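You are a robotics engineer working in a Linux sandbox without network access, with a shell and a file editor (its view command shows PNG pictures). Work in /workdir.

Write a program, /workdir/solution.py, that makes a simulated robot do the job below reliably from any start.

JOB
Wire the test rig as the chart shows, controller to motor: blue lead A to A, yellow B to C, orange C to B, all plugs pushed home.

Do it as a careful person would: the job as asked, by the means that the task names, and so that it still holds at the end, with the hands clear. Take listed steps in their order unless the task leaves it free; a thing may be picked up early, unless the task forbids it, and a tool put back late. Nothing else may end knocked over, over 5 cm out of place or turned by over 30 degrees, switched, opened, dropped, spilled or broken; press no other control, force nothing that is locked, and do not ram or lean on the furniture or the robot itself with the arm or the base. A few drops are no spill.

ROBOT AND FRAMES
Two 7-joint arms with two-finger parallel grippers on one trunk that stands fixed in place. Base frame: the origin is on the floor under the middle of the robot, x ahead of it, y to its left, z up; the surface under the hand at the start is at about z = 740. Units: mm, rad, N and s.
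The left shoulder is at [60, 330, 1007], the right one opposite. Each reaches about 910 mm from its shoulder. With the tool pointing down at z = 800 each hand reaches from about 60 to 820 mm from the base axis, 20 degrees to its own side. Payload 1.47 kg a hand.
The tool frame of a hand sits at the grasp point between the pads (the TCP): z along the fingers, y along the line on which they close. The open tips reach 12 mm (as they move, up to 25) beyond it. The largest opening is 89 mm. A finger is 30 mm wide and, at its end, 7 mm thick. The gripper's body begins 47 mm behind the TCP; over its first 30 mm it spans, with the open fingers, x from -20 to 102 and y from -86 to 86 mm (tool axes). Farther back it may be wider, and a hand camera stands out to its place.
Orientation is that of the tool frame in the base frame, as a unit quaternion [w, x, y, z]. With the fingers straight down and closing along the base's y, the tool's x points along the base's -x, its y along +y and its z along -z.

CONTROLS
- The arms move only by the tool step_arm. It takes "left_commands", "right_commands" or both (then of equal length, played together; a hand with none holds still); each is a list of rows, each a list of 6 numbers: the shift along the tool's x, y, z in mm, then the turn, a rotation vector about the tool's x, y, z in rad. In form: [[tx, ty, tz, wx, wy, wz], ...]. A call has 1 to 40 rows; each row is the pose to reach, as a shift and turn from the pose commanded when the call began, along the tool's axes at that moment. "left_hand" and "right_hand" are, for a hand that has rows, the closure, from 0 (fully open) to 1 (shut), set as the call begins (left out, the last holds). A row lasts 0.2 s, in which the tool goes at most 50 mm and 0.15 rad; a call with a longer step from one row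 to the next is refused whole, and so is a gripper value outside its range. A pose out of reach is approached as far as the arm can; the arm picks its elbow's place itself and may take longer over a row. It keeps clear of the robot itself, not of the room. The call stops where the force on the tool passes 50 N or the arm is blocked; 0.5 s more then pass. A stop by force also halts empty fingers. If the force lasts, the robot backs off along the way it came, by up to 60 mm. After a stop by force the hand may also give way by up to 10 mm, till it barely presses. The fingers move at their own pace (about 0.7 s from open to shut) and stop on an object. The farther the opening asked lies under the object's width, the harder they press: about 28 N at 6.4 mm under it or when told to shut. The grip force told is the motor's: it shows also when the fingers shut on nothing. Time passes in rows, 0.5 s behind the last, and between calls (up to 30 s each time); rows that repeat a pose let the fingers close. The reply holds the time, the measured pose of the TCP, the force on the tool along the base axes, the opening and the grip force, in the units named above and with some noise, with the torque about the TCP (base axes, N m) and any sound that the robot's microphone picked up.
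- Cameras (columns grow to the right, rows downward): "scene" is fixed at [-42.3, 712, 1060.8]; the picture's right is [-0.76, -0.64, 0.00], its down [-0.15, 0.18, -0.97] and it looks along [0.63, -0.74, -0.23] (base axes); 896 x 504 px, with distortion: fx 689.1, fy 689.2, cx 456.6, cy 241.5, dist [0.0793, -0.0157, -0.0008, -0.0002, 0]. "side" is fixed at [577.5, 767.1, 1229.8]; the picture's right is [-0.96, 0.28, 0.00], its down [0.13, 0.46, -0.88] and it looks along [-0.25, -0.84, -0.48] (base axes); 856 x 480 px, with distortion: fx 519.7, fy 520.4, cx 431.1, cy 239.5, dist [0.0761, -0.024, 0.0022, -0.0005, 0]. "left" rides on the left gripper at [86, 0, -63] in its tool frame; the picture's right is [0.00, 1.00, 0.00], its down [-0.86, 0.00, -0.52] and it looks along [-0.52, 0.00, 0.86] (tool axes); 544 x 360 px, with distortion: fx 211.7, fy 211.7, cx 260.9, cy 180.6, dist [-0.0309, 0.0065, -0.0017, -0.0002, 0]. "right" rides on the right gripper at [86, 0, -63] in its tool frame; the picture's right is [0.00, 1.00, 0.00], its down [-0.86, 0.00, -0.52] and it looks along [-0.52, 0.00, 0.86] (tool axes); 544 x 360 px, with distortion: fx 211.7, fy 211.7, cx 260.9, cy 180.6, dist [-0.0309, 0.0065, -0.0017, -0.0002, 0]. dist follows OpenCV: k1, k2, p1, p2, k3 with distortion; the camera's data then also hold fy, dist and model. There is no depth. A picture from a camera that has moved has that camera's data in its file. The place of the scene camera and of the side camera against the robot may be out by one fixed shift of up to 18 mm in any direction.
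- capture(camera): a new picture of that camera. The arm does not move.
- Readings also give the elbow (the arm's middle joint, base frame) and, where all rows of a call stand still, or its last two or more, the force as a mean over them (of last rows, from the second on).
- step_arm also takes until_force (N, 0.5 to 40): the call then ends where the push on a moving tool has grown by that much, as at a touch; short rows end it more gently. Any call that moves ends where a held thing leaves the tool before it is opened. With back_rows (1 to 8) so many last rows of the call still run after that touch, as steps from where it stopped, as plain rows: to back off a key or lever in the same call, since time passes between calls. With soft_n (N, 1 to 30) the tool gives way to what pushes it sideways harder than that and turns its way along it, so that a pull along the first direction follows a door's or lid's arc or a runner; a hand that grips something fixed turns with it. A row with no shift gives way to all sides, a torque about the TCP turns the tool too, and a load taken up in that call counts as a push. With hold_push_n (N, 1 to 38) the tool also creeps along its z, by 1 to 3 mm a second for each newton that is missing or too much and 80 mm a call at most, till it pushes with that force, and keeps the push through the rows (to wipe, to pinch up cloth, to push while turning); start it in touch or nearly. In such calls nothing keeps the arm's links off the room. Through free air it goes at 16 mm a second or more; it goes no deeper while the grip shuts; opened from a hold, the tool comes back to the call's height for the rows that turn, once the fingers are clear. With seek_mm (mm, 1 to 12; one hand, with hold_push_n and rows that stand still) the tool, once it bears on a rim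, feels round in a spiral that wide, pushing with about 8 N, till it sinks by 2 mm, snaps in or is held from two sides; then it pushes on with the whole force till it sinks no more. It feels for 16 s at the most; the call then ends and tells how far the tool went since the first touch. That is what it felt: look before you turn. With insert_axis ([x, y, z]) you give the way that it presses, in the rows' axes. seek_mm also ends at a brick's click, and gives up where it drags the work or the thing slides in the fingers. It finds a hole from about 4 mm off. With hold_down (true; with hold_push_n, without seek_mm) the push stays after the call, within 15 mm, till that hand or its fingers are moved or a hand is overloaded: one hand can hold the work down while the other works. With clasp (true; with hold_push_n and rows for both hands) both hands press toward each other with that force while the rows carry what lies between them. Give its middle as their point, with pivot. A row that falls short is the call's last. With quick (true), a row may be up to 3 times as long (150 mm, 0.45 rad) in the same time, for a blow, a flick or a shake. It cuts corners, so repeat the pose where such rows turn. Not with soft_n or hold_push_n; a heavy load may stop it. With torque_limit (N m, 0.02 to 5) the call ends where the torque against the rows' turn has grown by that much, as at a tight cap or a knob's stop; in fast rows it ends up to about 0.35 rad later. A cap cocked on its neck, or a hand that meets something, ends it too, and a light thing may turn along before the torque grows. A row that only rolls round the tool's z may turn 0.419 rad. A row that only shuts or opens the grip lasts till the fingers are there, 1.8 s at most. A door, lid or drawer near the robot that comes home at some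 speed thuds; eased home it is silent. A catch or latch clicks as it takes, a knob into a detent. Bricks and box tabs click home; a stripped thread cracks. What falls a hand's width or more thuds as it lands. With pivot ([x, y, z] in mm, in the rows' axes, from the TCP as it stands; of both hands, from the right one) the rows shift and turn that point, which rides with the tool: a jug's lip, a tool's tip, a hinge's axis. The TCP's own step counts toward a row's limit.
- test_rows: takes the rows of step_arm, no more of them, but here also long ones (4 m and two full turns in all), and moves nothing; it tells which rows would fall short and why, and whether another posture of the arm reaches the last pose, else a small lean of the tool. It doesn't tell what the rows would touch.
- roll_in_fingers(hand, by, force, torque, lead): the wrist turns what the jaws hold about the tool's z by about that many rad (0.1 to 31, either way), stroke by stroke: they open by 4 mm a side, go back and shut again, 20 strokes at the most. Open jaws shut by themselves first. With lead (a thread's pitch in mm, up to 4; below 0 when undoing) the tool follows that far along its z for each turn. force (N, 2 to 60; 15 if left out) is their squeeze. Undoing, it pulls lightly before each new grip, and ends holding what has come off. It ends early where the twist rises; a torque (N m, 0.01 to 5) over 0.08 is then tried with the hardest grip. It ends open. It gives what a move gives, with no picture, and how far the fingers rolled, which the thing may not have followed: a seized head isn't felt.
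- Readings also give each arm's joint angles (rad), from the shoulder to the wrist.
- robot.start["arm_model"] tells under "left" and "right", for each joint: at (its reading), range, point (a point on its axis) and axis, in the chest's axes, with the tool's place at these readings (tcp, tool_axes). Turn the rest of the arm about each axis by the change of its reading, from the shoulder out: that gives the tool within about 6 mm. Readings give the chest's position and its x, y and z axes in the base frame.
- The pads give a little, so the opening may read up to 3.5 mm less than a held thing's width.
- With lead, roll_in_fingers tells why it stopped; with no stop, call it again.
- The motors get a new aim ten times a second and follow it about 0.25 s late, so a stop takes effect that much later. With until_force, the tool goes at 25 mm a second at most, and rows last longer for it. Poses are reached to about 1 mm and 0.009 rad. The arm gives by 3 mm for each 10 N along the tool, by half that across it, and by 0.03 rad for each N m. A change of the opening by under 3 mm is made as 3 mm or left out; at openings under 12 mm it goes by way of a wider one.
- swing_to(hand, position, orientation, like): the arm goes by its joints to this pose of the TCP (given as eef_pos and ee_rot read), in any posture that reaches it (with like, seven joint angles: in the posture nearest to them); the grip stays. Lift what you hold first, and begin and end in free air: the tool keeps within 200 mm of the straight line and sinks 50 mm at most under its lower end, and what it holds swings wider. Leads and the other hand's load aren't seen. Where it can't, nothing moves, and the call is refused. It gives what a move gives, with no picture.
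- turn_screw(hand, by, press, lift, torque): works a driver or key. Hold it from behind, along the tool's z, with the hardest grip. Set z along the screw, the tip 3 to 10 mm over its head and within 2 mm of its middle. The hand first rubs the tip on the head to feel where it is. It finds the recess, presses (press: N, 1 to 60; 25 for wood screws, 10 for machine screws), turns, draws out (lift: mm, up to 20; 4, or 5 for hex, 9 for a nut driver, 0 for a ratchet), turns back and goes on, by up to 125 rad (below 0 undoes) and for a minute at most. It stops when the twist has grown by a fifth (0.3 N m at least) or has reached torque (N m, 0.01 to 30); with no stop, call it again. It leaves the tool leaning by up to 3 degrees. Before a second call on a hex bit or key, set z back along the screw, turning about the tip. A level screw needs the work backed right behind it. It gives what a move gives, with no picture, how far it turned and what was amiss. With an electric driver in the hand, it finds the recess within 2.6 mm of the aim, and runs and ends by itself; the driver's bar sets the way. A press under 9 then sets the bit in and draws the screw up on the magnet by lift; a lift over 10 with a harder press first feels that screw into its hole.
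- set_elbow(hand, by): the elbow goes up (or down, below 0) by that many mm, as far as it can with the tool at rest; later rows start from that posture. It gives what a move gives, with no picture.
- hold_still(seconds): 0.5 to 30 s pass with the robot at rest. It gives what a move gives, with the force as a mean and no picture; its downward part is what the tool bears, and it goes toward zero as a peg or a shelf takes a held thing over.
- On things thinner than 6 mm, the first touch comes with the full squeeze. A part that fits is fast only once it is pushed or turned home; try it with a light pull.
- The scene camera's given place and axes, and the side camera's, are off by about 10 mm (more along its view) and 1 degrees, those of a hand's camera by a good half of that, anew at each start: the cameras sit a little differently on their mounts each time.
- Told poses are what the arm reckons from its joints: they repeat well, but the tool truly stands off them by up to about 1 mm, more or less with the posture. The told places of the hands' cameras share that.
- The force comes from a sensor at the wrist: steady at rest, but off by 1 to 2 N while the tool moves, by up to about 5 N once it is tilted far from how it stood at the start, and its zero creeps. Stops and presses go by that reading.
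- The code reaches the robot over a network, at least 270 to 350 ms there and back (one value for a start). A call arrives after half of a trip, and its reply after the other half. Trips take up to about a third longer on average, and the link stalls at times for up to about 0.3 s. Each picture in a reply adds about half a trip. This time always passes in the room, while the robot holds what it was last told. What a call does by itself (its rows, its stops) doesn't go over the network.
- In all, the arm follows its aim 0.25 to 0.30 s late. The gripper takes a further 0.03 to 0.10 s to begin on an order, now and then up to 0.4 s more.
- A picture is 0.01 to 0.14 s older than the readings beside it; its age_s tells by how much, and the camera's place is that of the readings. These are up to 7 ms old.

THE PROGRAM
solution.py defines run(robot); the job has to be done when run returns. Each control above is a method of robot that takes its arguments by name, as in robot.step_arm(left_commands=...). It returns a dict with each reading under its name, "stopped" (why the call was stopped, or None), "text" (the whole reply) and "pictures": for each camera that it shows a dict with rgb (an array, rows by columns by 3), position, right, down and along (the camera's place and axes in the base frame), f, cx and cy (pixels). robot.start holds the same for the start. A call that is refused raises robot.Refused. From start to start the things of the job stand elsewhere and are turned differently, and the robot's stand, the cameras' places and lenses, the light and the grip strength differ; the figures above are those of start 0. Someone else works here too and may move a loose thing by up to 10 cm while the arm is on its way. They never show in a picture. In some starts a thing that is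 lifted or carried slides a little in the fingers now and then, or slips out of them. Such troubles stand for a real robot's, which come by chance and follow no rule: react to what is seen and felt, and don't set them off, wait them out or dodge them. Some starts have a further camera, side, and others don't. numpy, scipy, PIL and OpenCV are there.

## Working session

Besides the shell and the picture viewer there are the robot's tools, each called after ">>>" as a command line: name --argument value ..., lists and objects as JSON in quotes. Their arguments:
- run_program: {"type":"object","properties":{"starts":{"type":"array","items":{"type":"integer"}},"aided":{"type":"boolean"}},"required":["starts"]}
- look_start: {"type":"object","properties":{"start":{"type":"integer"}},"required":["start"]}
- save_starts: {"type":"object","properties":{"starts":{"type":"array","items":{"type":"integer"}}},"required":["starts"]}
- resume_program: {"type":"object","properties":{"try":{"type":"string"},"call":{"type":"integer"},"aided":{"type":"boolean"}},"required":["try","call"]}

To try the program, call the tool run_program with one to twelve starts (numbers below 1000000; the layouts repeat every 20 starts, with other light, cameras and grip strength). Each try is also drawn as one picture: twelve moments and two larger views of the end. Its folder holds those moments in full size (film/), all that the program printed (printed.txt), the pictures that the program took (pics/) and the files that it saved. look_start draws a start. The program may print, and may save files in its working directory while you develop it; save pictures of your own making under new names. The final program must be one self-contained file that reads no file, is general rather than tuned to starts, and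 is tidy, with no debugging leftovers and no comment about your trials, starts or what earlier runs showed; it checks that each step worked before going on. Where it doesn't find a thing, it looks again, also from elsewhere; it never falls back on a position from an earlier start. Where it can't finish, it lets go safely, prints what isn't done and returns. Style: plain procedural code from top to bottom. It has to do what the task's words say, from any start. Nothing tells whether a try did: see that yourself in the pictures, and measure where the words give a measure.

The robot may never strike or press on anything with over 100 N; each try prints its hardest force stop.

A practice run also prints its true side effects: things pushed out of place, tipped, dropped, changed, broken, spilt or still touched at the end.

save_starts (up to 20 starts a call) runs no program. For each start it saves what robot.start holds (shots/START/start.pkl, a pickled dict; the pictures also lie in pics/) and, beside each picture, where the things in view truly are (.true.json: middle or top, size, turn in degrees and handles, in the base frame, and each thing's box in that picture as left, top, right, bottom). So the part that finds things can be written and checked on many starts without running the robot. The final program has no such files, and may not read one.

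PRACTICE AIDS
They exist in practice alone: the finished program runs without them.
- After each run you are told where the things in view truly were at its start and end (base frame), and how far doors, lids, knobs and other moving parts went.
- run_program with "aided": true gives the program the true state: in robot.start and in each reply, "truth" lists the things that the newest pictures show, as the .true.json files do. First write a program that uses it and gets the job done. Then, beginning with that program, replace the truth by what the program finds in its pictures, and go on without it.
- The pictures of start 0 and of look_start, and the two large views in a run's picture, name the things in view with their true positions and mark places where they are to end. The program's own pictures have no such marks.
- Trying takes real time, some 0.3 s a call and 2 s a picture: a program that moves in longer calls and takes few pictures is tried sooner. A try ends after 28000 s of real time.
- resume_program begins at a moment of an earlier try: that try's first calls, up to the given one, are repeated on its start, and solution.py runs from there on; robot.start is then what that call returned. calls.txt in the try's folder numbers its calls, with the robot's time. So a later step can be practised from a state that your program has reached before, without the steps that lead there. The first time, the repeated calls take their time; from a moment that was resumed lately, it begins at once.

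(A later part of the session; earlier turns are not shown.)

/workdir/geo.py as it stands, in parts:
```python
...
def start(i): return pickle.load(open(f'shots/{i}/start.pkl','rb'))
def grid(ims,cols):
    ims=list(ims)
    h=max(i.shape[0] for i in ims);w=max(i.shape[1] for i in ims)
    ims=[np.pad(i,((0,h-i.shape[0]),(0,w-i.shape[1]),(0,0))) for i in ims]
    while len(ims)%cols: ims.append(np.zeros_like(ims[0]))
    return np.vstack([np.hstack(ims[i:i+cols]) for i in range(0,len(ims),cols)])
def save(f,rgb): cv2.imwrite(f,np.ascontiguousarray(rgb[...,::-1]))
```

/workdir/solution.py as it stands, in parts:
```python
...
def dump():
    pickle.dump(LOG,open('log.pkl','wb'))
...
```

View /workdir/v/a.png

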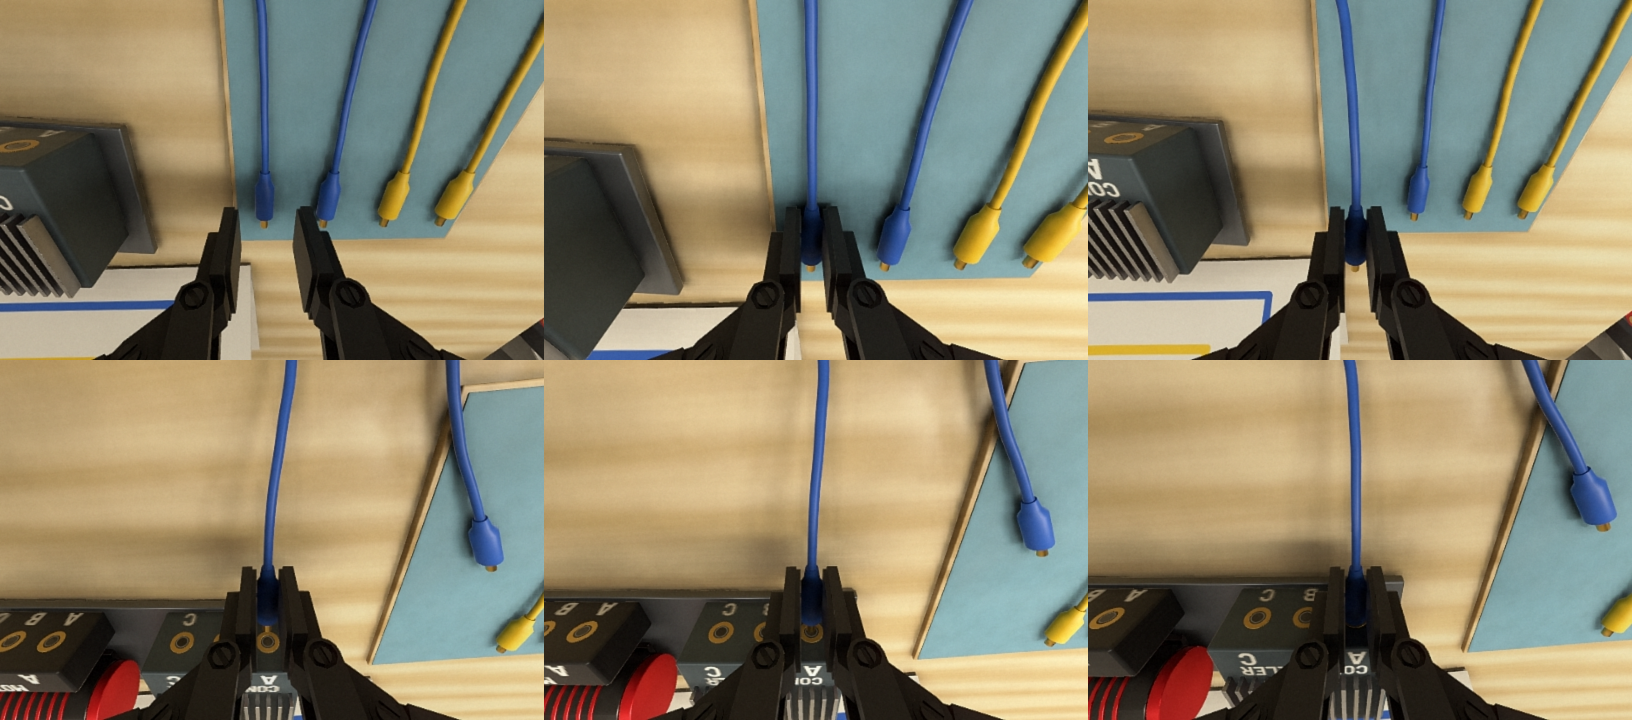

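View /workdir/v/b.png

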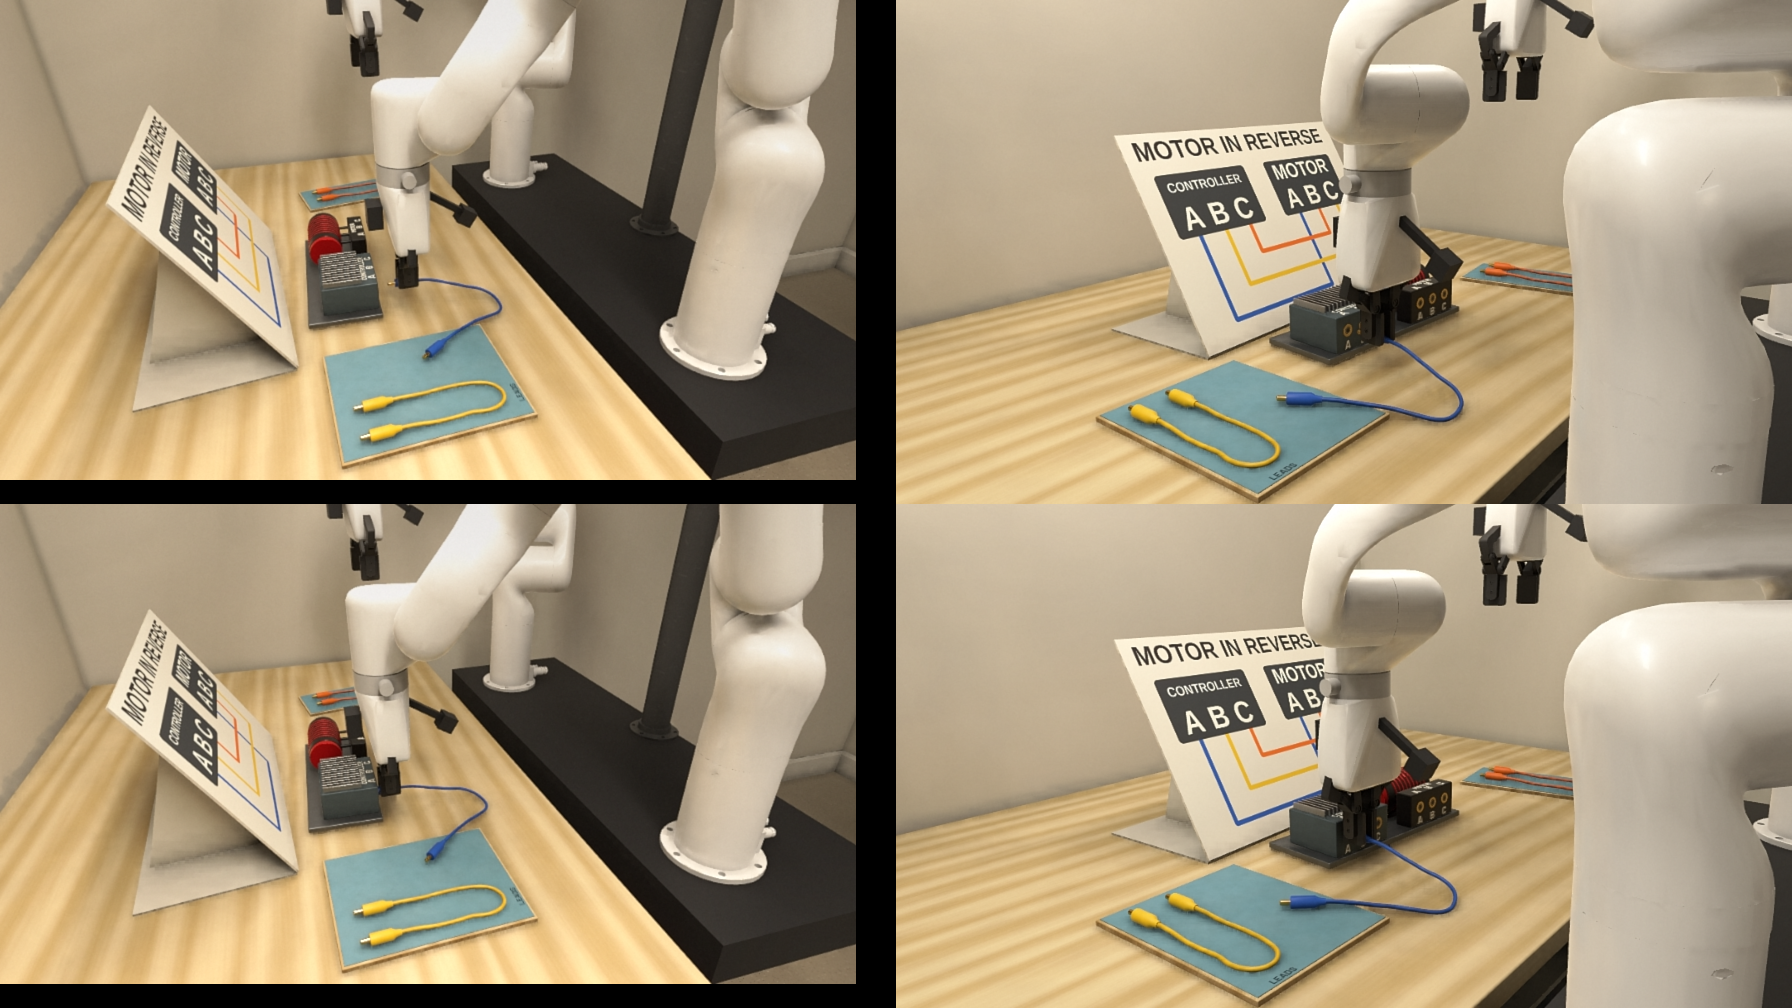

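```bash
cd /workdir; cat > kin.py <<'E'
from geo import *
from scipy.optimize import least_squares
def fk(model,q):
    R=np.eye(3);t=np.zeros(3);pts=[]
    for p,a,d in zip(model['point'],model['axis'],np.array(q)-model['at']):
        pts.append(R@p+t)
        Q=Rot.from_rotvec(np.array(a)/np.linalg.norm(a)*d).as_matrix()
        t=t+R@(p-Q@p); R=R@Q
    return R@model['tcp']+t+[0,0,1007],R@np.array(model['tool_axes']).T,np.array(pts)+[0,0,1007]
def down(yaw=0,pitch=0,roll=0):
    return Rot.from_euler('ZYX',[yaw,pitch,roll],degrees=True).as_matrix()@np.diag([-1.,1,-1])
def ik(model,p,R,q0):
    def res(q):
        a,B,_=fk(model,q); return np.r_[a-p,200*Rot.from_matrix(B@R.T).as_rotvec(),100*q[2]]
    s=least_squares(res,q0); return s.x,np.abs(s.fun).max()
if __name__=='__main__':
    s=start(0)
    for h,poses in (('left',[([455,100,798],180),([550,-155,798],180),([600,473,773],200),([350,200,767],180),([420,200,850],270)]),('right',[([455,44,798],-180),([535,147,798],-180),([625,-395,773],-145),([350,-200,767],-180),([420,-150,850],-285),([350,-330,1000],-180)])):
        m=s['arm_model'][h]
        for p,y in poses:
            q,e=ik(m,np.array(p),down(y),[0.3,0.2,0,1.7,0,1.,0])
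            print(h,p,y,q,round(e,2),fk(m,q)[2][3])
    for i in range(20):
        T={}
        for f in glob.glob(f'shots/{i}/pics/*.true.json'):
            for t in json.load(open(f))['things']: T[(t['name'],tuple(t['centre']))]=t
        ch=[t for t in T.values() if 'chart' in t['name']]
        if not ch: print(i,'no chart'); continue
        ch=ch[0]; a=np.radians(ch['yaw']+90); ex=np.array([np.cos(a),np.sin(a),0]); ey=np.array([-ex[1],ex[0],0])
        U,V=np.meshgrid(np.linspace(-210,210,85),np.linspace(0,1,60))
        C=(np.r_[ch['centre'][:2],740]+U[...,None]*ey+(V[...,None]-.5)*193*ex+V[...,None]*[0,0,265]).reshape(-1,3)
        o=[]
        for t in T.values():
            if 'plug' in t['name']:
                b=np.radians(t['yaw']+90); d=np.array([np.cos(b),np.sin(b),0])
                c=np.array(t['centre'])+d*(100-7)+[0,0,20+75]
                o.append(round(np.linalg.norm(C-c,axis=1).min()-32))
        print(i,'camera-chart clearance',sorted(o)[:3])
E
python3 kin.py; python3 -c "
from geo import *
L=pickle.load(open('runs/003_start0/log.pkl','rb'))
print([r['text'] for t,r in L if t=='touch'][0][-500:])
print([r for t,r in L if 'snap' in r['text']][0].keys())
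"
```

```text
left [455, 100, 798] 180 [ 0.53  0.24 -0.    2.29 -0.    0.62  0.53] 0.0 [ 163.69  269.61 1279.37]
left [550, -155, 798] 180 [ 0.78  0.98 -0.    1.05 -0.    1.11  0.78] 0.0 [ 253.51  138.46 1127.2 ]
left [600, 473, 773] 200 [-0.26  0.56 -0.    1.87 -0.    0.71  0.09] 0.0 [ 253.11  381.12 1227.63]
left [350, 200, 767] 180 [ 0.42 -0.04  0.    2.79 -0.    0.39  0.42] 0.0 [  97.53  313.16 1301.77]
left [420, 200, 850] 270 [ 0.35 -0.1  -0.    2.52 -0.    0.72  1.92] 0.0 [  81.85  322.1  1303.72]
right [455, 44, 798] -180 [ 0.76  0.47 -0.    1.93 -0.    0.74  0.76] 0.0 [ 190.12 -206.89 1244.7 ]
right [535, 147, 798] -180 [ 0.79  0.9   0.    1.2  -0.    1.05  0.79] 0.0 [ 244.68 -144.64 1148.85]
right [625, -395, 773] -145 [-0.11  0.59  0.    1.82 -0.    0.73 -0.73] 0.0 [ 264.33 -353.58 1222.13]
right [350, -200, 767] -180 [ 0.42 -0.04  0.    2.79 -0.    0.39  0.42] 0.0 [  97.26 -313.37 1301.83]
right [420, -150, 850] -285 [ 0.46 -0.04  0.    2.45 -0.    0.72  2.3 ] 0.0 [  96.88 -311.61 1301.77]
right [350, -330, 1000] -180 [-0.   -0.65 -0.    2.52  0.    1.28 -0.  ] 0.0 [ -76.34 -330.   1271.57]
0 camera-chart clearance [22, 42, 81]
1 no chart
2 camera-chart clearance [36, 69, 147]
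3 camera-chart clearance [56, 63, 63]
4 camera-chart clearance [23, 27, 43]
5 camera-chart clearance [70, 109, 152]
6 camera-chart clearance [50, 70, 105]
7 no chart
8 camera-chart clearance [49, 72, 97]
9 camera-chart clearance [64, 84, 87]
10 no chart
11 camera-chart clearance [50, 66, 66]
12 camera-chart clearance [58, 67, 70]
13 camera-chart clearance [76, 101, 118]
14 camera-chart clearance [56, 61, 65]
15 camera-chart clearance [104, 114, 139]
16 camera-chart clearance [41, 51, 67]
17 camera-chart clearance [82, 104, 120]
18 camera-chart clearance [71, 83, 85]
19 camera-chart clearance [67, 78, 88]
01, -0.01, -0.01]
right_finger_gap: 88.9
right_finger_force: 0.1
right_joint angles: [1.122, -0.414, -0.627, 2.112, -0.243, 1.377, -2.559]
right_elbow: [52.9, -415.0, 1292.0]
left joints allow a turn about the tool's z of: [0.873, -6.283]
chest position: [-0.0, -0.1, 1007.1]
chest axes: [[1.0, 0.0, 0.0], [0.0, 1.0, 0.0], [0.0, 0.0, 1.0]]
stopped in row 7 (left hand): the force on the tool changed by as much as was asked; the commanded pose now lies on the row's line, as far along as the tool got
dict_keys(['stopped', 'text', 'time_s', 'left_eef_pos', 'left_ee_rot', 'left_ft_force', 'left_mean force', 'left_torque', 'left_finger_gap', 'left_finger_force', 'left_joint angles', 'left_elbow', 'right_eef_pos', 'right_ee_rot', 'right_ft_force', 'right_mean force', 'right_torque', 'right_finger_gap', 'right_finger_force', 'right_joint angles', 'right_elbow', "left joints allow a turn about the tool's z of", 'chest position', 'chest axes', 'heard', 'truth', 'pictures'])
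```

```bash
cd /workdir; cat > core0.py <<'E'
import cv2
import numpy as np
from scipy.optimize import least_squares
from scipy.spatial.transform import Rotation

TABLE_Z = 740.0
SOCKET_Z = TABLE_Z + 37.5
SOCKET_Y = {"controller A": 100, "controller B": 72, "controller C": 44,
            "motor A": -44, "motor B": -72, "motor C": -100}
SIDE = {"left": 1, "right": -1}
UP = np.array([0.0, 0.0, 1.0])
state = {}

def wrap(a):
    return (a + 180.0) % 360.0 - 180.0

def heading(yaw):
    return np.array([np.cos(np.radians(yaw)), np.sin(np.radians(yaw)), 0.0])

def bearing(v):
    return np.degrees(np.arctan2(v[1], v[0]))

def tool_axes(yaw, pitch=0.0):
    return Rotation.from_euler("ZY", [yaw, pitch], degrees=True).as_matrix() @ np.diag([-1.0, 1.0, -1.0])

def pose(hand):
    w, x, y, z = state["reading"][hand + "_ee_rot"]
    return np.array(state["reading"][hand + "_eef_pos"], float), Rotation.from_quat([x, y, z, w]).as_matrix()

def step(robot, hand, rows, gap=None, **options):
    options[hand + "_commands"] = [[float(v) for v in row] for row in rows]
    if gap is not None:
        options[hand + "_hand"] = float(np.clip(1.0 - gap / 89.0, 0.0, 1.0))
    state["reading"] = robot.step_arm(**options)
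    return state["reading"]

def azimuth(hand, p):
    return bearing(np.asarray(p) - [60.0, 330.0 * SIDE[hand], 0.0])

def move(robot, hand, target, yaw, pitch=0.0, gap=None, stride=35.0, **options):
    target = np.asarray(target, float)
    while True:
        p, R = pose(hand)
        yaw0 = bearing(R[:, 1]) - 90.0
        pitch0 = np.degrees(np.arcsin(R[2, 0]))
        wrist = SIDE[hand] * np.degrees(state["reading"][hand + "_joint angles"][6])
        swing = azimuth(hand, target) - azimuth(hand, p)
        turn = wrap(wrist + yaw - yaw0 - swing) - wrist + swing
        part = min(1.0, 160.0 / max(abs(turn), 1.0))
        n = int(np.ceil(max(1.0, part * np.linalg.norm(target - p) / stride, part * np.hypot(turn, pitch - pitch0) / 7.5)))
        rows = []
        for t in np.linspace(0, part, n + 1)[1:]:
            Q = tool_axes(yaw0 + t * turn, pitch0 + t * (pitch - pitch0))
            rows.append(np.r_[R.T @ (target - p) * t, Rotation.from_matrix(R.T @ Q).as_rotvec()])
        reading = step(robot, hand, (rows + rows[-1:])[:40], gap, **options)
        if reading["stopped"] or (part == 1.0 and n <= 40):
            return not reading["stopped"]

def shift(robot, hand, by, stride=35.0, rest=1, gap=None, **options):
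    by = pose(hand)[1].T @ np.asarray(by, float)
    n = int(max(1, np.ceil(np.linalg.norm(by) / stride)))
    rows = [np.r_[by * k / n, 0, 0, 0] for k in range(1, n + 1)]
    return step(robot, hand, rows + rows[-1:] * rest, gap, **options)

def swing(robot, hand, target, yaw, pitch=0.0):
    az = azimuth(hand, target)
    x, y, z, w = Rotation.from_matrix(tool_axes(yaw, pitch)).as_quat()
    like = [-SIDE[hand] * np.radians(az), 0, 0, 2.2, 0, 0.9, SIDE[hand] * np.radians(wrap(yaw - 180 - az))]
    state["reading"] = robot.swing_to(hand=hand, position=[float(v) for v in target], orientation=[float(v) for v in (w, x, y, z)], like=[float(v) for v in like])

def look(robot, hand):
    picture = robot.capture(camera=hand)["pictures"][hand]
    return dict(picture, hand=hand)

def camera(picture, mount=None):
    mount = state["mount"][picture["hand"]] if mount is None else mount
    R = np.array([picture["right"], picture["down"], picture["along"]], float).T
    return picture["position"] + R @ mount[:3], R @ Rotation.from_rotvec(np.radians(mount[3:])).as_matrix()

def project(picture, points, mount=None):
    c, R = camera(picture, mount)
    q = (np.asarray(points, float) - c) @ R
    depth = np.maximum(q[..., 2], 1.0)
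    x, y = np.clip(q[..., 0] / depth, -3, 3), np.clip(q[..., 1] / depth, -3, 3)
    r = x * x + y * y
    k1, k2, p1, p2, k3 = picture["dist"]
    g = 1 + r * (k1 + r * (k2 + r * k3))
    u = (x * g + 2 * p1 * x * y + p2 * (r + 2 * x * x)) * picture["f"] + picture["cx"]
    v = (y * g + 2 * p2 * x * y + p1 * (r + 2 * y * y)) * picture["fy"] + picture["cy"]
    return np.stack([u, v], -1)

def sample(image, uv):
    return cv2.remap(image, uv.astype(np.float32), None, cv2.INTER_LINEAR)

def on_rig(rig, x, y, z=0.0):
    x, y, z = (np.asarray(v, float)[..., None] for v in (x, y, z))
    return rig[:3] + x * heading(rig[3]) + y * heading(rig[3] + 90) + z * UP

def ring_map(picture, rig, y, reach_y, reach_z, grain):
    rgb = picture["rgb"].astype(np.float32)
    gold = rgb[..., 0] - 0.6 * rgb[..., 2]
    k = int(round(11 / grain))
    radius = np.hypot(*np.mgrid[-k:k + 1, -k:k + 1]) * grain
    ring = np.clip(0.5 + (1.7 - np.abs(radius - 5.8)) / 1.5, 0, 1).astype(np.float32)
    ny, nz = int(reach_y / grain) + k, int(reach_z / grain) + k
    zs, ys = np.mgrid[-nz:nz + 1, -ny:ny + 1] * grain
    face = sample(gold, project(picture, on_rig(rig, 0, y + ys, zs)))
    face += 2.0 * (np.indices(face.shape).sum(0) % 2).astype(np.float32)
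    return cv2.matchTemplate(face, ring, cv2.TM_CCOEFF_NORMED), ys[0, k:-k] + y, zs[k:-k, 0]

def search_rig(picture):
    c, R = camera(picture)
    best = (0.0, None)
    for ahead in np.arange(110, 400, 10):
        for yaw in range(-40, 41, 5):
            rig = np.array([c[0] + ahead, c[1], SOCKET_Z, yaw])
            score, ys, zs = ring_map(picture, rig, 0, 300, 12, 1.0)
            score = cv2.dilate(score, np.ones((3, 3), np.uint8))
            total = sum(score[:, 100 + y:score.shape[1] - 100 + y] for y in SOCKET_Y.values()) / 6
            i, j = np.unravel_index(total.argmax(), total.shape)
            if total[i, j] > best[0]:
                best = (total[i, j], np.r_[on_rig(rig, 0, ys[100 + j], zs[i]), yaw])
    return best

def find_rings(picture, rig, reach):
    found = []
    for y in SOCKET_Y.values():
        score, ys, zs = ring_map(picture, rig, y, reach, reach, 0.25)
        i, j = np.unravel_index(score.argmax(), score.shape)
        if score[i, j] > 0.8 and 0 < i < len(zs) - 1 and 0 < j < len(ys) - 1:
            dz, dy = (0.125 * (a - c) / (a - 2 * b + c - 1e-9) for a, b, c in (score[i - 1:i + 2, j], score[i, j - 1:j + 2]))
            found.append((y, project(picture, on_rig(rig, 0, ys[j] + dy, zs[i] + dz)), score[i, j]))
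    return found

def fit_mount(views, rig, mount):
    def misfit(v):
        out = [v[4:7] / 25, v[7:] / 2.5, [(v[2] - SOCKET_Z) / 4]]
        for picture, rings in views:
            out += [project(picture, on_rig(v[:4], 0, y), v[4:]) - uv for y, uv, _ in rings]
        return np.concatenate(out)
    fit = least_squares(misfit, np.r_[rig, mount], loss="soft_l1", f_scale=0.5)
    return fit.x[:4], fit.x[4:], fit.fun[7:]

def aim(target, yaw, pitch, distance, dip):
    eye = target - distance * (np.cos(np.radians(dip)) * heading(yaw) - np.sin(np.radians(dip)) * UP)
    return eye - tool_axes(yaw, pitch) @ [86.0, 0.0, -63.0]

def calibrate(robot, hand):
    s = SIDE[hand]
    swing(robot, hand, [390, 60 * s, 930], 10 * s, -15)
    picture = look(robot, hand)
    score, rig = search_rig(picture)
    print("search", hand, score, rig)
    views = [(picture, find_rings(picture, rig, 5))]
    rig, state["mount"][hand], errors = fit_mount(views, rig, state["mount"][hand])
    for y, yaw, pitch, distance, dip in ((0, 0, -25, 190, 36), (40, 45, -15, 175, 45), (-60, 15, 0, 170, 52), (70, 0, 0, 170, 52)):
        move(robot, hand, aim(on_rig(rig, 0, y * s), rig[3] + yaw * s, pitch, distance, dip), rig[3] + yaw * s, pitch)
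        picture = look(robot, hand)
        views.append((picture, find_rings(picture, rig, 6)))
        rig, state["mount"][hand], errors = fit_mount(views, rig, state["mount"][hand])
        print("  ", np.array([r[2] for r in views[-1][1]]), rig, state["mount"][hand], round(errors.std(), 2))
    state["rig"][hand] = rig
E
cat > dbg.py <<'E'

import pickle, time, traceback
np.set_printoptions(precision=2, suppress=True, linewidth=220)
class Spy:
    def __init__(self, robot):
        self.robot, self.start, self.Refused, self.log, self.truth = robot, robot.start, robot.Refused, [], None
    def __getattr__(self, name):
        def call(**kw):
            r = getattr(self.robot, name)(**kw)
            if name != "test_rows":
                self.log.append((name, kw, dict(r), {h: m.copy() for h, m in state.get("mount", {}).items()}, {h: m.copy() for h, m in state.get("rig", {}).items()}))
            if name == "capture": self.truth = r.get("truth")
            odd = [l for l in r["text"].split("\n") if not l.startswith(("left_", "right_", "chest", "time_s", "taken", "left joints", "right joints", "stops so far"))]
            odd = [l.split(";")[0] for l in odd if "as much as was asked" not in l]
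            if odd and name != "test_rows": print("   [%d %s t=%s] %s" % (len(self.log), name, r.get("time_s"), odd))
            return r
        return call
main_run = run
def run(robot):
    spy = Spy(robot)
    state.clear()
    try:
        main_run(spy)
    except Exception:
        traceback.print_exc()
        print(traceback.format_exc())
    finally:
        el = np.array([r[2]["right_elbow"] + r[2]["left_elbow"] for r in spy.log[1:] if "right_elbow" in r[2]] or [[0] * 6])
        print("calls", len(spy.log), "min right elbow y", el[:, 1].min(), "max left elbow y", el[:, 4].max())
        pickle.dump(spy.log, open("log.pkl", "wb"))
E
cat > exp1.py <<'E'

CROSS = False
def plugs(robot, colour):
    return [t for t in robot.truth if t["name"] == colour + " bullet plug"]
def inhand(robot, hand, colour, tag):
    p, R = pose(hand)
    t = min(plugs(robot, colour), key=lambda t: np.linalg.norm(t["centre"] - p))
    print("    ", tag, "t", state["reading"]["time_s"], "inhand", R.T @ (t["centre"] - p), "yaw", round(wrap(t["yaw"] + 90 - bearing(R[:, 0])), 1), "tilt", t["tilt"], "gap", state["reading"][hand + "_finger_gap"], state["reading"][hand + "_finger_force"])
    return t
def park(robot, hand):
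    p = pose(hand)[0]
    s = SIDE[hand]
    if p[2] < 860: shift(robot, hand, UP * (870 - p[2]))
    move(robot, hand, [430, state["rig"][hand][1] + s * 340, 900], 180)
def run(robot):
    state.update(reading=robot.start, mount={h: np.zeros(6) for h in SIDE}, rig={})
    swing(robot, "right", [430, -300, 980], -90)
    calibrate(robot, "left")
    park(robot, "left")
    calibrate(robot, "right")
    park(robot, "right")
    if CROSS:
        plan = [("blue", "left", "controller A", "motor A"), ("yellow", "left", "controller B", "motor C"), ("orange", "right", "motor B", "controller C")]
    else:
        plan = [("blue", "left", "motor A", "controller A"), ("yellow", "left", "motor C", "controller B"), ("orange", "right", "controller C", "motor B")]
    for colour, hand, *ends in plan:
        other = "right" if hand == "left" else "left"
        s = SIDE[hand]
        rig = state["rig"][hand]
        for k, end in enumerate(ends):
            move(robot, hand, on_rig(rig, -50, s * (300 if k == 0 else 100), 120), 180, gap=29)
            for attempt in range(3):
                look(robot, hand)
                free = [t for t in plugs(robot, colour) if t["centre"][2] < 770]
                t = min(free, key=lambda t: s * t["centre"][1])
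                c, yaw = np.array(t["centre"]), t["yaw"] + 90
                print(colour, end, "free", c, yaw, t["tilt"], "in rig", (c - rig[:3]) @ heading(rig[3]), (c - rig[:3]) @ heading(rig[3] + 90))
                g = c - 7 * heading(yaw)
                if np.linalg.norm(pose(hand)[0][:2] - g[:2]) < 4 and attempt: break
                move(robot, hand, np.r_[g[:2], pose(hand)[0][2]], yaw + 180)
                move(robot, hand, g + UP * 60, yaw + 180)
            move(robot, hand, g + UP * 25, yaw + 180, until_force=6)
            r = shift(robot, hand, -UP * 16, stride=1.5, until_force=4)
            print("     touch", pose(hand)[0] - c, bool(r["stopped"]))
            shift(robot, hand, UP * 0.8)
            shift(robot, hand, [0, 0, 0], rest=3, gap=0)
            look(robot, hand); inhand(robot, hand, colour, "gripped")
            shift(robot, hand, UP * (830 - pose(hand)[0][2]), stride=20)
            look(robot, hand); inhand(robot, hand, colour, "lifted")
            y = SOCKET_Y[end]
            p = pose(hand)[0]
            py = (p - rig[:3]) @ heading(rig[3] + 90)
            if abs(py) > 170:
                move(robot, hand, on_rig(rig, -60, s * 160, 52), rig[3] + 180, stride=20)
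            move(robot, hand, on_rig(rig, -60, y, 52), rig[3] + 180, stride=20)
            move(robot, hand, on_rig(rig, -42, y, 20), rig[3] + 180, stride=20)
            look(robot, hand); inhand(robot, hand, colour, "before")
            oyaw = rig[3] + s * 70
            move(robot, other, aim(on_rig(rig, -15, y), oyaw, -20, 220, 30), oyaw, -20)
            look(robot, other); t = inhand(robot, hand, colour, "watched")
            p, R = pose(hand)
            off = R.T @ (t["centre"] - p)
            if np.linalg.norm(off - [7, 0, 20]) > 12:
                print("LOST"); look(robot, hand); return
            move(robot, hand, on_rig(rig, -28 - off[0], y, off[2] if abs(off[2] - 20) > 1.5 else 20), rig[3] + 180)
            snap = False
            for force in (4, 10, 10, 8, 6):
                r = shift(robot, hand, heading(rig[3]) * 14, stride=1.0, until_force=force)
                snap = "snap" in r["text"]
                d = pose(hand)[0] - on_rig(rig, 0, y)
                print("     push", force, "x %.1f y %.1f z %.1f" % (d @ heading(rig[3]), d @ heading(rig[3] + 90), d[2]), r[hand + "_ft_force"], snap)
                if snap or abs(r[hand + "_ft_force"][0]) > 38: break
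            look(robot, other); inhand(robot, hand, colour, "pushed")
            f = -np.array(r[hand + "_ft_force"]) @ heading(rig[3])
            shift(robot, hand, -heading(rig[3]) * f * 0.35)
            r = shift(robot, hand, [0, 0, 0], rest=2, gap=20)
            shift(robot, hand, UP * 70, stride=20)
            look(robot, other)
            print("     end", [(t["centre"], t["yaw"], t["tilt"], t["foot_top_z"]) for t in plugs(robot, colour)], [(t["centre"], t["yaw"]) for t in robot.truth if "rig" in t["name"]])
            look(robot, hand)
            robot.capture(camera="scene")
            park(robot, other)
        park(robot, hand)
E
cat core0.py exp1.py dbg.py > solution.py
```

```text
(no output)
```

>>> run_program --starts '[0]' --aided true

```text
start 0: the program ran to its end; ended at 406 s after 225 calls; force stops 0; side effects: none; picture: runs/004_start0/film.png
truly, at the start (base frame, mm): blue phase lead middle [432.0, 241.0, 750.0]; blue bullet plug middle [524.0, 264.0, 753.0], turned -90.0 degrees; blue bullet plug middle [524.0, 220.0, 753.0], turned -89.0 degrees; yellow phase lead middle [431.0, 331.0, 750.0]; yellow bullet plug middle [523.0, 354.0, 753.0], turned -90.0 degrees; yellow bullet plug middle [523.0, 310.0, 753.0], turned -89.0 degrees; orange phase lead middle [416.0, -358.0, 750.0]; orange bullet plug middle [503.0, -322.0, 753.0], turned -81.0 degrees; orange bullet plug middle [510.0, -366.0, 753.0], turned -81.0 degrees; first lead board middle [456.0, 286.0, 743.0], turned -89.0 degrees; motor test rig middle [521.0, -3.0, 774.0], turned -94.0 degrees; second lead board middle [440.0, -355.0, 743.0], turned -81.0 degrees; wiring chart middle [711.0, 4.0, 873.0], turned -87.0 degrees
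truly, at the end (base frame, mm): blue phase lead middle [368.0, 34.0, 760.0]; blue bullet plug middle [457.0, 100.0, 775.0], turned -91.0 degrees; blue bullet plug middle [448.0, -42.0, 775.0], turned -97.0 degrees; yellow phase lead middle [376.0, -53.0, 766.0]; yellow bullet plug middle [446.0, 17.0, 748.0], turned -64.0 degrees; yellow bullet plug middle [444.0, -97.0, 774.0], turned -97.0 degrees; orange phase lead middle [363.0, -10.0, 762.0]; orange bullet plug middle [455.0, 44.0, 775.0], turned -92.0 degrees; orange bullet plug middle [447.0, -71.0, 775.0], turned -92.0 degrees; second lead board middle [440.0, -355.0, 743.0], turned -81.0 degrees; first lead board middle [456.0, 286.0, 743.0], turned -89.0 degrees; motor test rig middle [521.0, -3.0, 774.0], turned -94.0 degrees; wiring chart middle [711.0, 4.0, 873.0], turned -87.0 degrees
.3] False
     push 8 x -28.5 y -0.3 z 19.5 [-0.4, 0.0, -0.1] False
     push 6 x -28.5 y -0.5 z 20.0 [-0.9, -0.2, -0.3] False
     pushed t 268.8 inhand [ 6.22 -0.24 18.93] yaw -1.6 tilt 100 gap 12.5 28.3
     end [([442.0, -15.0, 746.0], -79.0, 90, [739.0, 753.0]), ([444.0, -97.0, 776.0], -97.0, 91, [769.0, 782.0])] [([521.0, -3.0, 774.0], -94.0)]
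orange controller C free [ 503. -322.  753.] 9.0 90 in rig 53.756491316127146 -317.92213248627195
orange controller C free [ 503. -322.  753.] 9.0 90 in rig 53.756491316127146 -317.92213248627195
     touch [-7.1 -0.8 19.1] True
     gripped t 298.9 inhand [ 7.16  0.34 20.33] yaw -0.1 tilt 90 gap 12.0 27.8
     lifted t 301.2 inhand [ 7.1   0.12 18.43] yaw -0.1 tilt 93 gap 12.0 28.1
     before t 310.0 inhand [ 6.53 -0.19 19.03] yaw 0.1 tilt 93 gap 12.0 28.2
     watched t 314.8 inhand [ 6.42 -0.28 19.13] yaw 0.1 tilt 93 gap 12.0 27.8
     push 4 x -30.0 y 0.6 z 18.6 [0.5, 0.9, -1.4] False
     push 10 x -24.3 y 0.9 z 18.6 [-1.2, 0.3, -1.2] False
     push 10 x -24.2 y 0.7 z 18.6 [-1.0, 0.2, -0.8] False
     push 8 x -24.3 y 0.8 z 18.6 [-1.3, 0.3, -1.1] False
     push 6 x -24.2 y 0.8 z 18.6 [-0.5, 0.1, -0.6] False
     pushed t 329.6 inhand [ 7.1  -0.49 19.46] yaw 0.2 tilt 91 gap 12.0 27.8
     end [([455.0, 45.0, 775.0], -93.0, 91, [769.0, 782.0]), ([368.0, -108.0, 746.0], -149.0, 90, [739.0, 753.0])] [([521.0, -3.0, 774.0], -94.0)]
orange motor B free [ 368. -108.  746.] -59.0 90 in rig -94.43283272656986 -112.83453110635298
orange motor B free [ 368. -108.  746.] -59.0 90 in rig -94.43283272656986 -112.83453110635298
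     touch [-0.1  6.2 23.8] True
     gripped t 362.7 inhand [ 5.73  0.29 23.63] yaw 0.3 tilt 94 gap 12.0 27.7
     lifted t 365.0 inhand [ 4.7   0.33 24.33] yaw 0.2 tilt 94 gap 12.0 27.7
     before t 369.8 inhand [ 5.3  -0.16 23.9 ] yaw 0.3 tilt 94 gap 12.5 28.1
     watched t 375.2 inhand [ 4.94 -0.25 24.99] yaw 0.4 tilt 94 gap 12.5 27.6
     push 4 x -29.0 y 0.2 z 24.2 [-0.9, -0.1, 0.1] False
     push 10 x -23.8 y 0.5 z 23.9 [-0.9, 0.2, -0.8] False
     push 10 x -23.7 y 0.6 z 24.1 [-1.0, 0.1, 0.0] False
     push 8 x -23.7 y 0.7 z 24.0 [-0.6, 0.5, 0.0] False
     push 6 x -23.7 y 0.7 z 24.1 [-0.5, 0.6, 0.0] False
     pushed t 389.7 inhand [ 5.94 -0.39 24.96] yaw 1.3 tilt 92 gap 12.5 27.5
     end [([455.0, 44.0, 775.0], -92.0, 91, [769.0, 782.0]), ([447.0, -71.0, 775.0], -92.0, 92, [767.0, 783.0])] [([521.0, -3.0, 774.0], -94.0)]
calls 225 min right elbow y -336.9 max left elbow y 340.1
```

```bash
cd /workdir; cut -c1-200 runs/004_start0/printed.txt | head -90; python3 - <<'E'
from geo import *
L=pickle.load(open('runs/004_start0/log.pkl','rb'))
Q=[r['pictures']['scene']['rgb'][230:480,250:650] for n,k,r,*_ in L if 'scene' in r['pictures']]
save('v/b.png',cv2.resize(grid(Q,3),None,fx=1.5,fy=1.5,interpolation=cv2.INTER_CUBIC))
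print([(i,k['camera']) for i,(n,k,r,*_) in enumerate(L) if n=='capture'])
E
```

```text
search left 0.6439397 [457.13   1.56 783.5   -5.  ]
   [0.96 0.96 0.96 0.96 0.96 0.96] [468.16   1.06 777.57  -3.3 ] [-2.64  3.35  5.9  -0.18  0.48  0.3 ] 0.04
   [0.86 0.89 0.92 0.96 0.96 0.95] [467.93   0.06 777.49  -3.27] [-3.8   3.85  5.76  0.02  0.52  0.29] 0.04
   [0.87 0.89 0.94 0.95 0.95] [467.79   0.28 778.34  -3.32] [-3.36  4.66  5.29  0.08  0.46  0.32] 0.06
   [0.95 0.96 0.95 0.93 0.93 0.92] [467.83   0.06 777.87  -3.44] [-3.54  4.07  5.54  0.01  0.42  0.4 ] 0.09
search right 0.6971011 [467.12   0.03 776.5   -5.  ]
   [0.95 0.96 0.96 0.96 0.95 0.95] [468.48  -0.64 777.53  -3.56] [ 1.27 -0.7  -1.7  -0.41 -0.26  0.43] 0.04
   [0.97 0.98 0.97 0.93 0.9  0.88] [469.14  -1.53 777.55  -3.51] [ 0.11 -0.93 -1.11 -0.6  -0.17  0.41] 0.04
   [0.95 0.95 0.95 0.91 0.9  0.88] [469.41  -1.36 776.05  -3.63] [ 0.68 -2.16 -0.05 -0.63 -0.27  0.5 ] 0.06
   [0.92 0.93 0.94 0.96 0.95 0.95] [469.34  -1.33 775.91  -3.61] [ 0.68 -2.32  0.05 -0.63 -0.27  0.48] 0.07
blue motor A free [524. 220. 753.] 1.0 90 in rig 42.888588046133876 222.90554034057848
blue motor A free [524. 220. 753.] 1.0 90 in rig 42.888588046133876 222.90554034057848
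     touch [-6.8  0.1 18.9] True
     gripped t 66.0 inhand [ 6.76  0.08 19.91] yaw -0.1 tilt 90 gap 12.0 27.8
     lifted t 68.3 inhand [ 6.66  0.37 19.41] yaw -0.1 tilt 90 gap 12.0 28.0
     before t 76.2 inhand [ 7.17 -0.05 20.21] yaw -0.4 tilt 90 gap 12.0 27.5
     watched t 81.1 inhand [ 7.37 -0.06 20.31] yaw -0.4 tilt 90 gap 12.0 27.7
     push 4 x -29.7 y -0.9 z 20.5 [-0.7, -0.5, -0.2] False
     push 10 x -24.1 y 0.0 z 18.5 [0.2, -1.4, -3.0] False
     push 10 x -24.2 y 0.1 z 18.4 [-0.1, -0.7, -4.2] False
     push 8 x -24.2 y 0.1 z 18.4 [-0.3, -0.1, -3.5] False
     push 6 x -24.2 y 0.1 z 18.4 [-0.2, -0.3, -3.5] False
     pushed t 95.6 inhand [ 7.19  0.27 20.24] yaw 0.4 tilt 89 gap 12.0 28.0
     end [([383.0, 100.0, 746.0], -37.0, 90, [739.0, 753.0]), ([448.0, -43.0, 776.0], -93.0, 89, [770.0, 783.0])] [([521.0, -3.0, 774.0], -94.0)]
blue controller A free [383. 100. 746.] 53.0 90 in rig -90.66801607855223 94.67280858038443
blue controller A free [383. 100. 746.] 53.0 90 in rig -90.66801607855223 94.67280858038443
     touch [-3.4 -5.7 19. ] True
     gripped t 124.5 inhand [ 5.96 -0.09 19.99] yaw 0.6 tilt 90 gap 12.5 27.8
     lifted t 127.1 inhand [ 5.5   0.32 20.11] yaw -0.4 tilt 90 gap 12.5 27.9
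     before t 131.9 inhand [ 6.72  0.43 19.64] yaw -0.2 tilt 91 gap 12.0 27.8
     watched t 136.8 inhand [ 6.81 -0.37 19.73] yaw -0.2 tilt 91 gap 12.0 27.8
     push 4 x -28.6 y 0.0 z 19.5 [-0.6, -0.2, -0.4] False
     push 10 x -28.6 y 0.1 z 19.4 [-0.9, -0.4, -0.1] False
     push 10 x -28.5 y 0.4 z 19.5 [-0.6, -0.5, -0.3] False
     push 8 x -23.0 y 0.0 z 17.2 [0.6, -1.3, -4.1] False
     push 6 x -22.9 y 0.0 z 17.4 [-0.6, -1.0, -4.2] False
     pushed t 152.0 inhand [ 6.16 -0.09 19.25] yaw 0.3 tilt 90 gap 12.0 27.9
     end [([457.0, 101.0, 776.0], -93.0, 90, [770.0, 782.0]), ([448.0, -42.0, 776.0], -96.0, 91, [770.0, 782.0])] [([521.0, -3.0, 774.0], -94.0)]
yellow motor C free [523. 310. 753.] 1.0 90 in rig 36.49783367831914 312.68392447958075
yellow motor C free [523. 310. 753.] 1.0 90 in rig 36.49783367831914 312.68392447958075
     touch [-7.  -0.6 18.7] True
     gripped t 182.5 inhand [ 6.73  0.49 19.79] yaw 0.2 tilt 90 gap 12.0 27.9
     lifted t 184.8 inhand [ 7.54 -0.19 19.78] yaw 0.2 tilt 90 gap 12.0 28.1
     before t 194.0 inhand [ 6.94 -0.33 18.26] yaw 0.3 tilt 93 gap 12.0 27.6
     watched t 198.9 inhand [ 7.15 -0.26 18.36] yaw 0.4 tilt 93 gap 12.0 28.2
     push 4 x -28.8 y 0.1 z 16.3 [0.3, -1.1, -2.7] False
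     push 10 x -24.2 y 0.2 z 17.4 [-0.8, -0.5, -0.7] False
     push 10 x -24.3 y 0.2 z 17.2 [-1.1, 0.0, -0.9] False
     push 8 x -24.2 y 0.2 z 17.3 [-1.1, -0.2, -0.8] False
     push 6 x -24.0 y 0.2 z 17.5 [-0.8, -0.1, -0.2] False
     pushed t 213.6 inhand [ 6.46  0.58 19.3 ] yaw -0.3 tilt 89 gap 12.0 28.1
     end [([367.0, 55.0, 746.0], -30.0, 90, [740.0, 753.0]), ([444.0, -99.0, 776.0], -94.0, 89, [770.0, 783.0])] [([521.0, -3.0, 774.0], -94.0)]
yellow controller B free [367.  55. 746.] 60.0 90 in rig -103.94299414627889 48.79498215735762
yellow controller B free [367.  55. 746.] 60.0 90 in rig -103.94299414627889 48.79498215735762
     touch [-3.4 -6.  19.1] True
     gripped t 242.7 inhand [ 6.78 -0.16 20.12] yaw -0.2 tilt 90 gap 12.5 28.0
     lifted t 245.2 inhand [ 6.69 -0.11 18.82] yaw -1.2 tilt 100 gap 12.5 28.0
     before t 250.4 inhand [ 6.01 -0.05 19.2 ] yaw -1.4 tilt 99 gap 12.5 28.0
     watched t 255.3 inhand [ 6.75  0.51 19.2 ] yaw -1.4 tilt 99 gap 12.5 28.0
     push 4 x -28.9 y -0.4 z 20.1 [-0.8, -0.3, -0.2] False
     push 10 x -28.7 y -0.5 z 19.3 [-0.6, 0.0, 0.0] False
     push 10 x -28.7 y -0.5 z 19.7 [-0.9, 0.1, -0.3] False
     push 8 x -28.5 y -0.3 z 19.5 [-0.4, 0.0, -0.1] False
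     push 6 x -28.5 y -0.5 z 20.0 [-0.9, -0.2, -0.3] False
     pushed t 268.8 inhand [ 6.22 -0.24 18.93] yaw -1.6 tilt 100 gap 12.5 28.3
     end [([442.0, -15.0, 746.0], -79.0, 90, [739.0, 753.0]), ([444.0, -97.0, 776.0], -97.0, 91, [769.0, 782.0])] [([521.0, -3.0, 774.0], -94.0)]
orange controller C free [ 503. -322.  753.] 9.0 90 in rig 53.756491316127146 -317.92213248627195
orange controller C free [ 503. -322.  753.] 9.0 90 in rig 53.756491316127146 -317.92213248627195
     touch [-7.1 -0.8 19.1] True
     gripped t 298.9 inhand [ 7.16  0.34 20.33] yaw -0.1 tilt 90 gap 12.0 27.8
     lifted t 301.2 inhand [ 7.1   0.12 18.43] yaw -0.1 tilt 93 gap 12.0 28.1
     before t 310.0 inhand [ 6.53 -0.19 19.03] yaw 0.1 tilt 93 gap 12.0 28.2
     watched t 314.8 inhand [ 6.42 -0.28 19.13] yaw 0.1 tilt 93 gap 12.0 27.8
     push 4 x -30.0 y 0.6 z 18.6 [0.5, 0.9, -1.4] False
     push 10 x -24.3 y 0.9 z 18.6 [-1.2, 0.3, -1.2] False
     push 10 x -24.2 y 0.7 z 18.6 [-1.0, 0.2, -0.8] False
     push 8 x -24.3 y 0.8 z 18.6 [-1.3, 0.3, -1.1] False
     push 6 x -24.2 y 0.8 z 18.6 [-0.5, 0.1, -0.6] False
     pushed t 329.6 inhand [ 7.1  -0.49 19.46] yaw 0.2 tilt 91 gap 12.0 27.8
     end [([455.0, 45.0, 775.0], -93.0, 91, [769.0, 782.0]), ([368.0, -108.0, 746.0], -149.0, 90, [739.0, 753.0])] [([521.0, -3.0, 774.0], -94.0)]
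orange motor B free [ 368. -108.  746.] -59.0 90 in rig -94.43283272656986 -112.83453110635298
orange motor B free [ 368. -108.  746.] -59.0 90 in rig -94.43283272656986 -112.83453110635298
     touch [-0.1  6.2 23.8] True
     gripped t 362.7 inhand [ 5.73  0.29 23.63] yaw 0.3 tilt 94 gap 12.0 27.7
     lifted t 365.0 inhand [ 4.7   0.33 24.33] yaw 0.2 tilt 94 gap 12.0 27.7
     before t 369.8 inhand [ 5.3  -0.16 23.9 ] yaw 0.3 tilt 94 gap 12.5 28.1
     watched t 375.2 inhand [ 4.94 -0.25 24.99] yaw 0.4 tilt 94 gap 12.5 27.6
     push 4 x -29.0 y 0.2 z 24.2 [-0.9, -0.1, 0.1] False
     push 10 x -23.8 y 0.5 z 23.9 [-0.9, 0.2, -0.8] False
     push 10 x -23.7 y 0.6 z 24.1 [-1.0, 0.1, 0.0] False
[(2, 'left'), (4, 'left'), (6, 'left'), (8, 'left'), (10, 'left'), (15, 'right'), (17, 'right'), (19, 'right'), (21, 'right'), (23, 'right'), (28, 'left'), (31, 'left'), (36, 'left'), (38, 'left'), (42, 'left'), (44, 'right'), (51, 'right'), (55, 'right'), (56, 'left'), (57, 'scene'), (61, 'left'), (64, 'left'), (69, 'left'), (71, 'left'), (74, 'left'), (76, 'right'), (83, 'right'), (87, 'right'), (88, 'left'), (89, 'scene'), (94, 'left'), (97, 'left'), (102, 'left'), (104, 'left'), (108, 'left'), (110, 'right'), (117, 'right'), (121, 'right'), (122, 'left'), (123, 'scene'), (127, 'left'), (130, 'left'), (135, 'left'), (137, 'left'), (140, 'left'), (142, 'right'), (149, 'right'), (153, 'right'), (154, 'left'), (155, 'scene'), (160, 'right'), (163, 'right'), (168, 'right'), (170, 'right'), (174, 'right'), (176, 'left'), (183, 'left'), (187, 'left'), (188, 'right'), (189, 'scene'), (193, 'right'), (196, 'right'), (201, 'right'), (203, 'right'), (206, 'right'), (208, 'left'), (215, 'left'), (219, 'left'), (220, 'right'), (221, 'scene')]
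```

View /workdir/v/b.png

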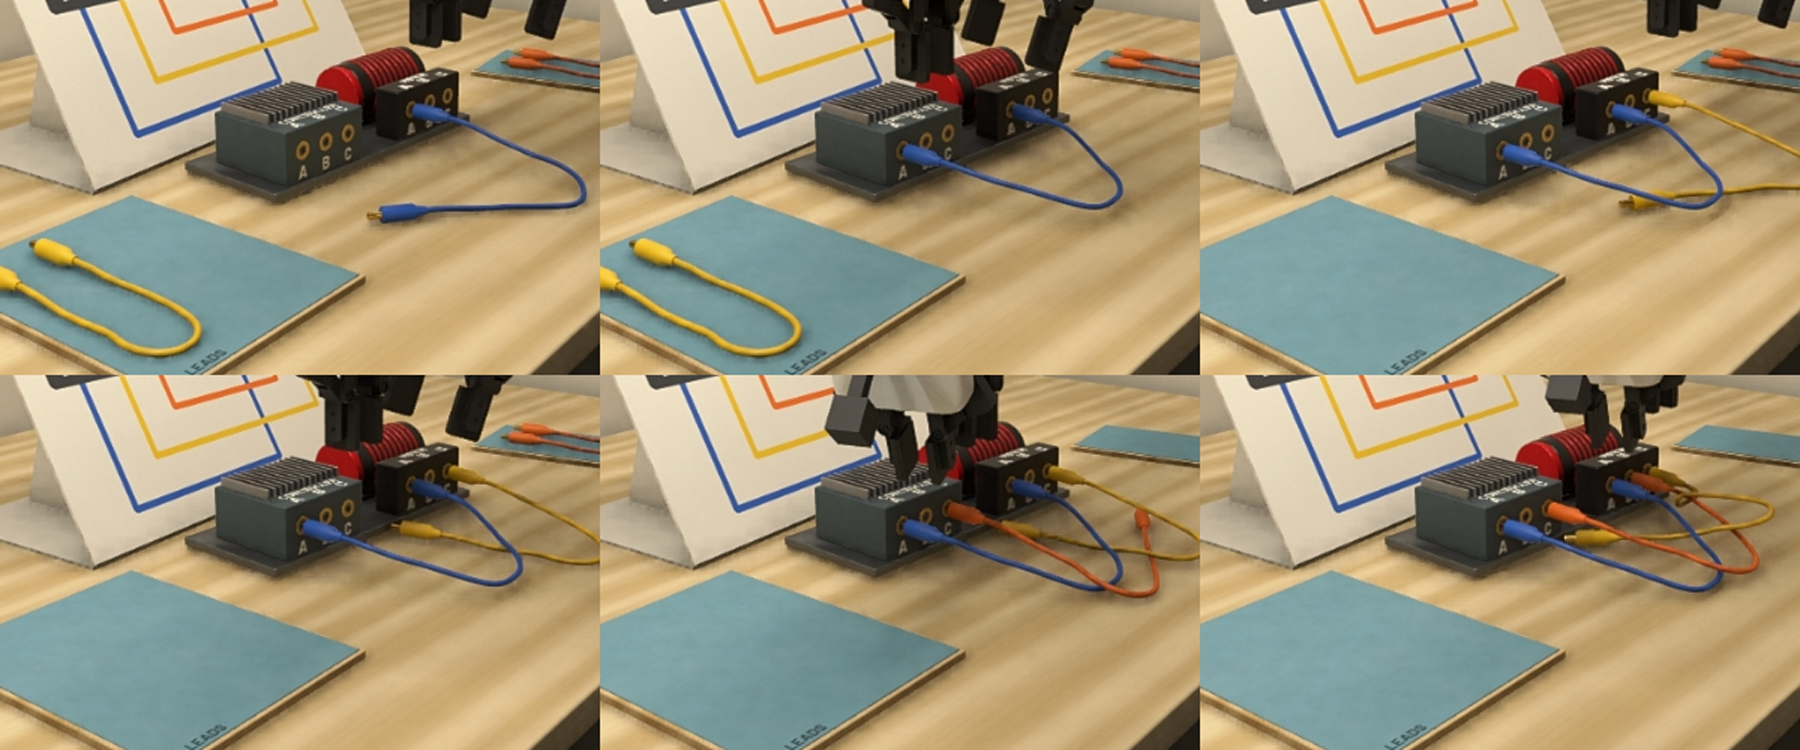

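```bash
cd /workdir; sed -i 's/SOCKET_Z = TABLE_Z + 37.5/SOCKET_Z = TABLE_Z + 36.0/; s|(v\[2\] - SOCKET_Z) / 4\]|(v[2] - SOCKET_Z) / 0.5]|' core0.py
sed -i 's/CROSS = False/CROSS = True/; s/for force in (4, 10, 10, 8, 6):/for force in (14, 21, 28, 35, 40):/; s/heading(rig\[3\]) \* 14, stride=1.0, until_force=force/heading(rig[3]) * ((on_rig(rig, -19, y) - pose(hand)[0]) @ heading(rig[3]) + 0.5 * force + 2), stride=1.5, until_force=force/' exp1.py; cat core0.py exp1.py dbg.py > solution.py
```

```text
(no output)
```

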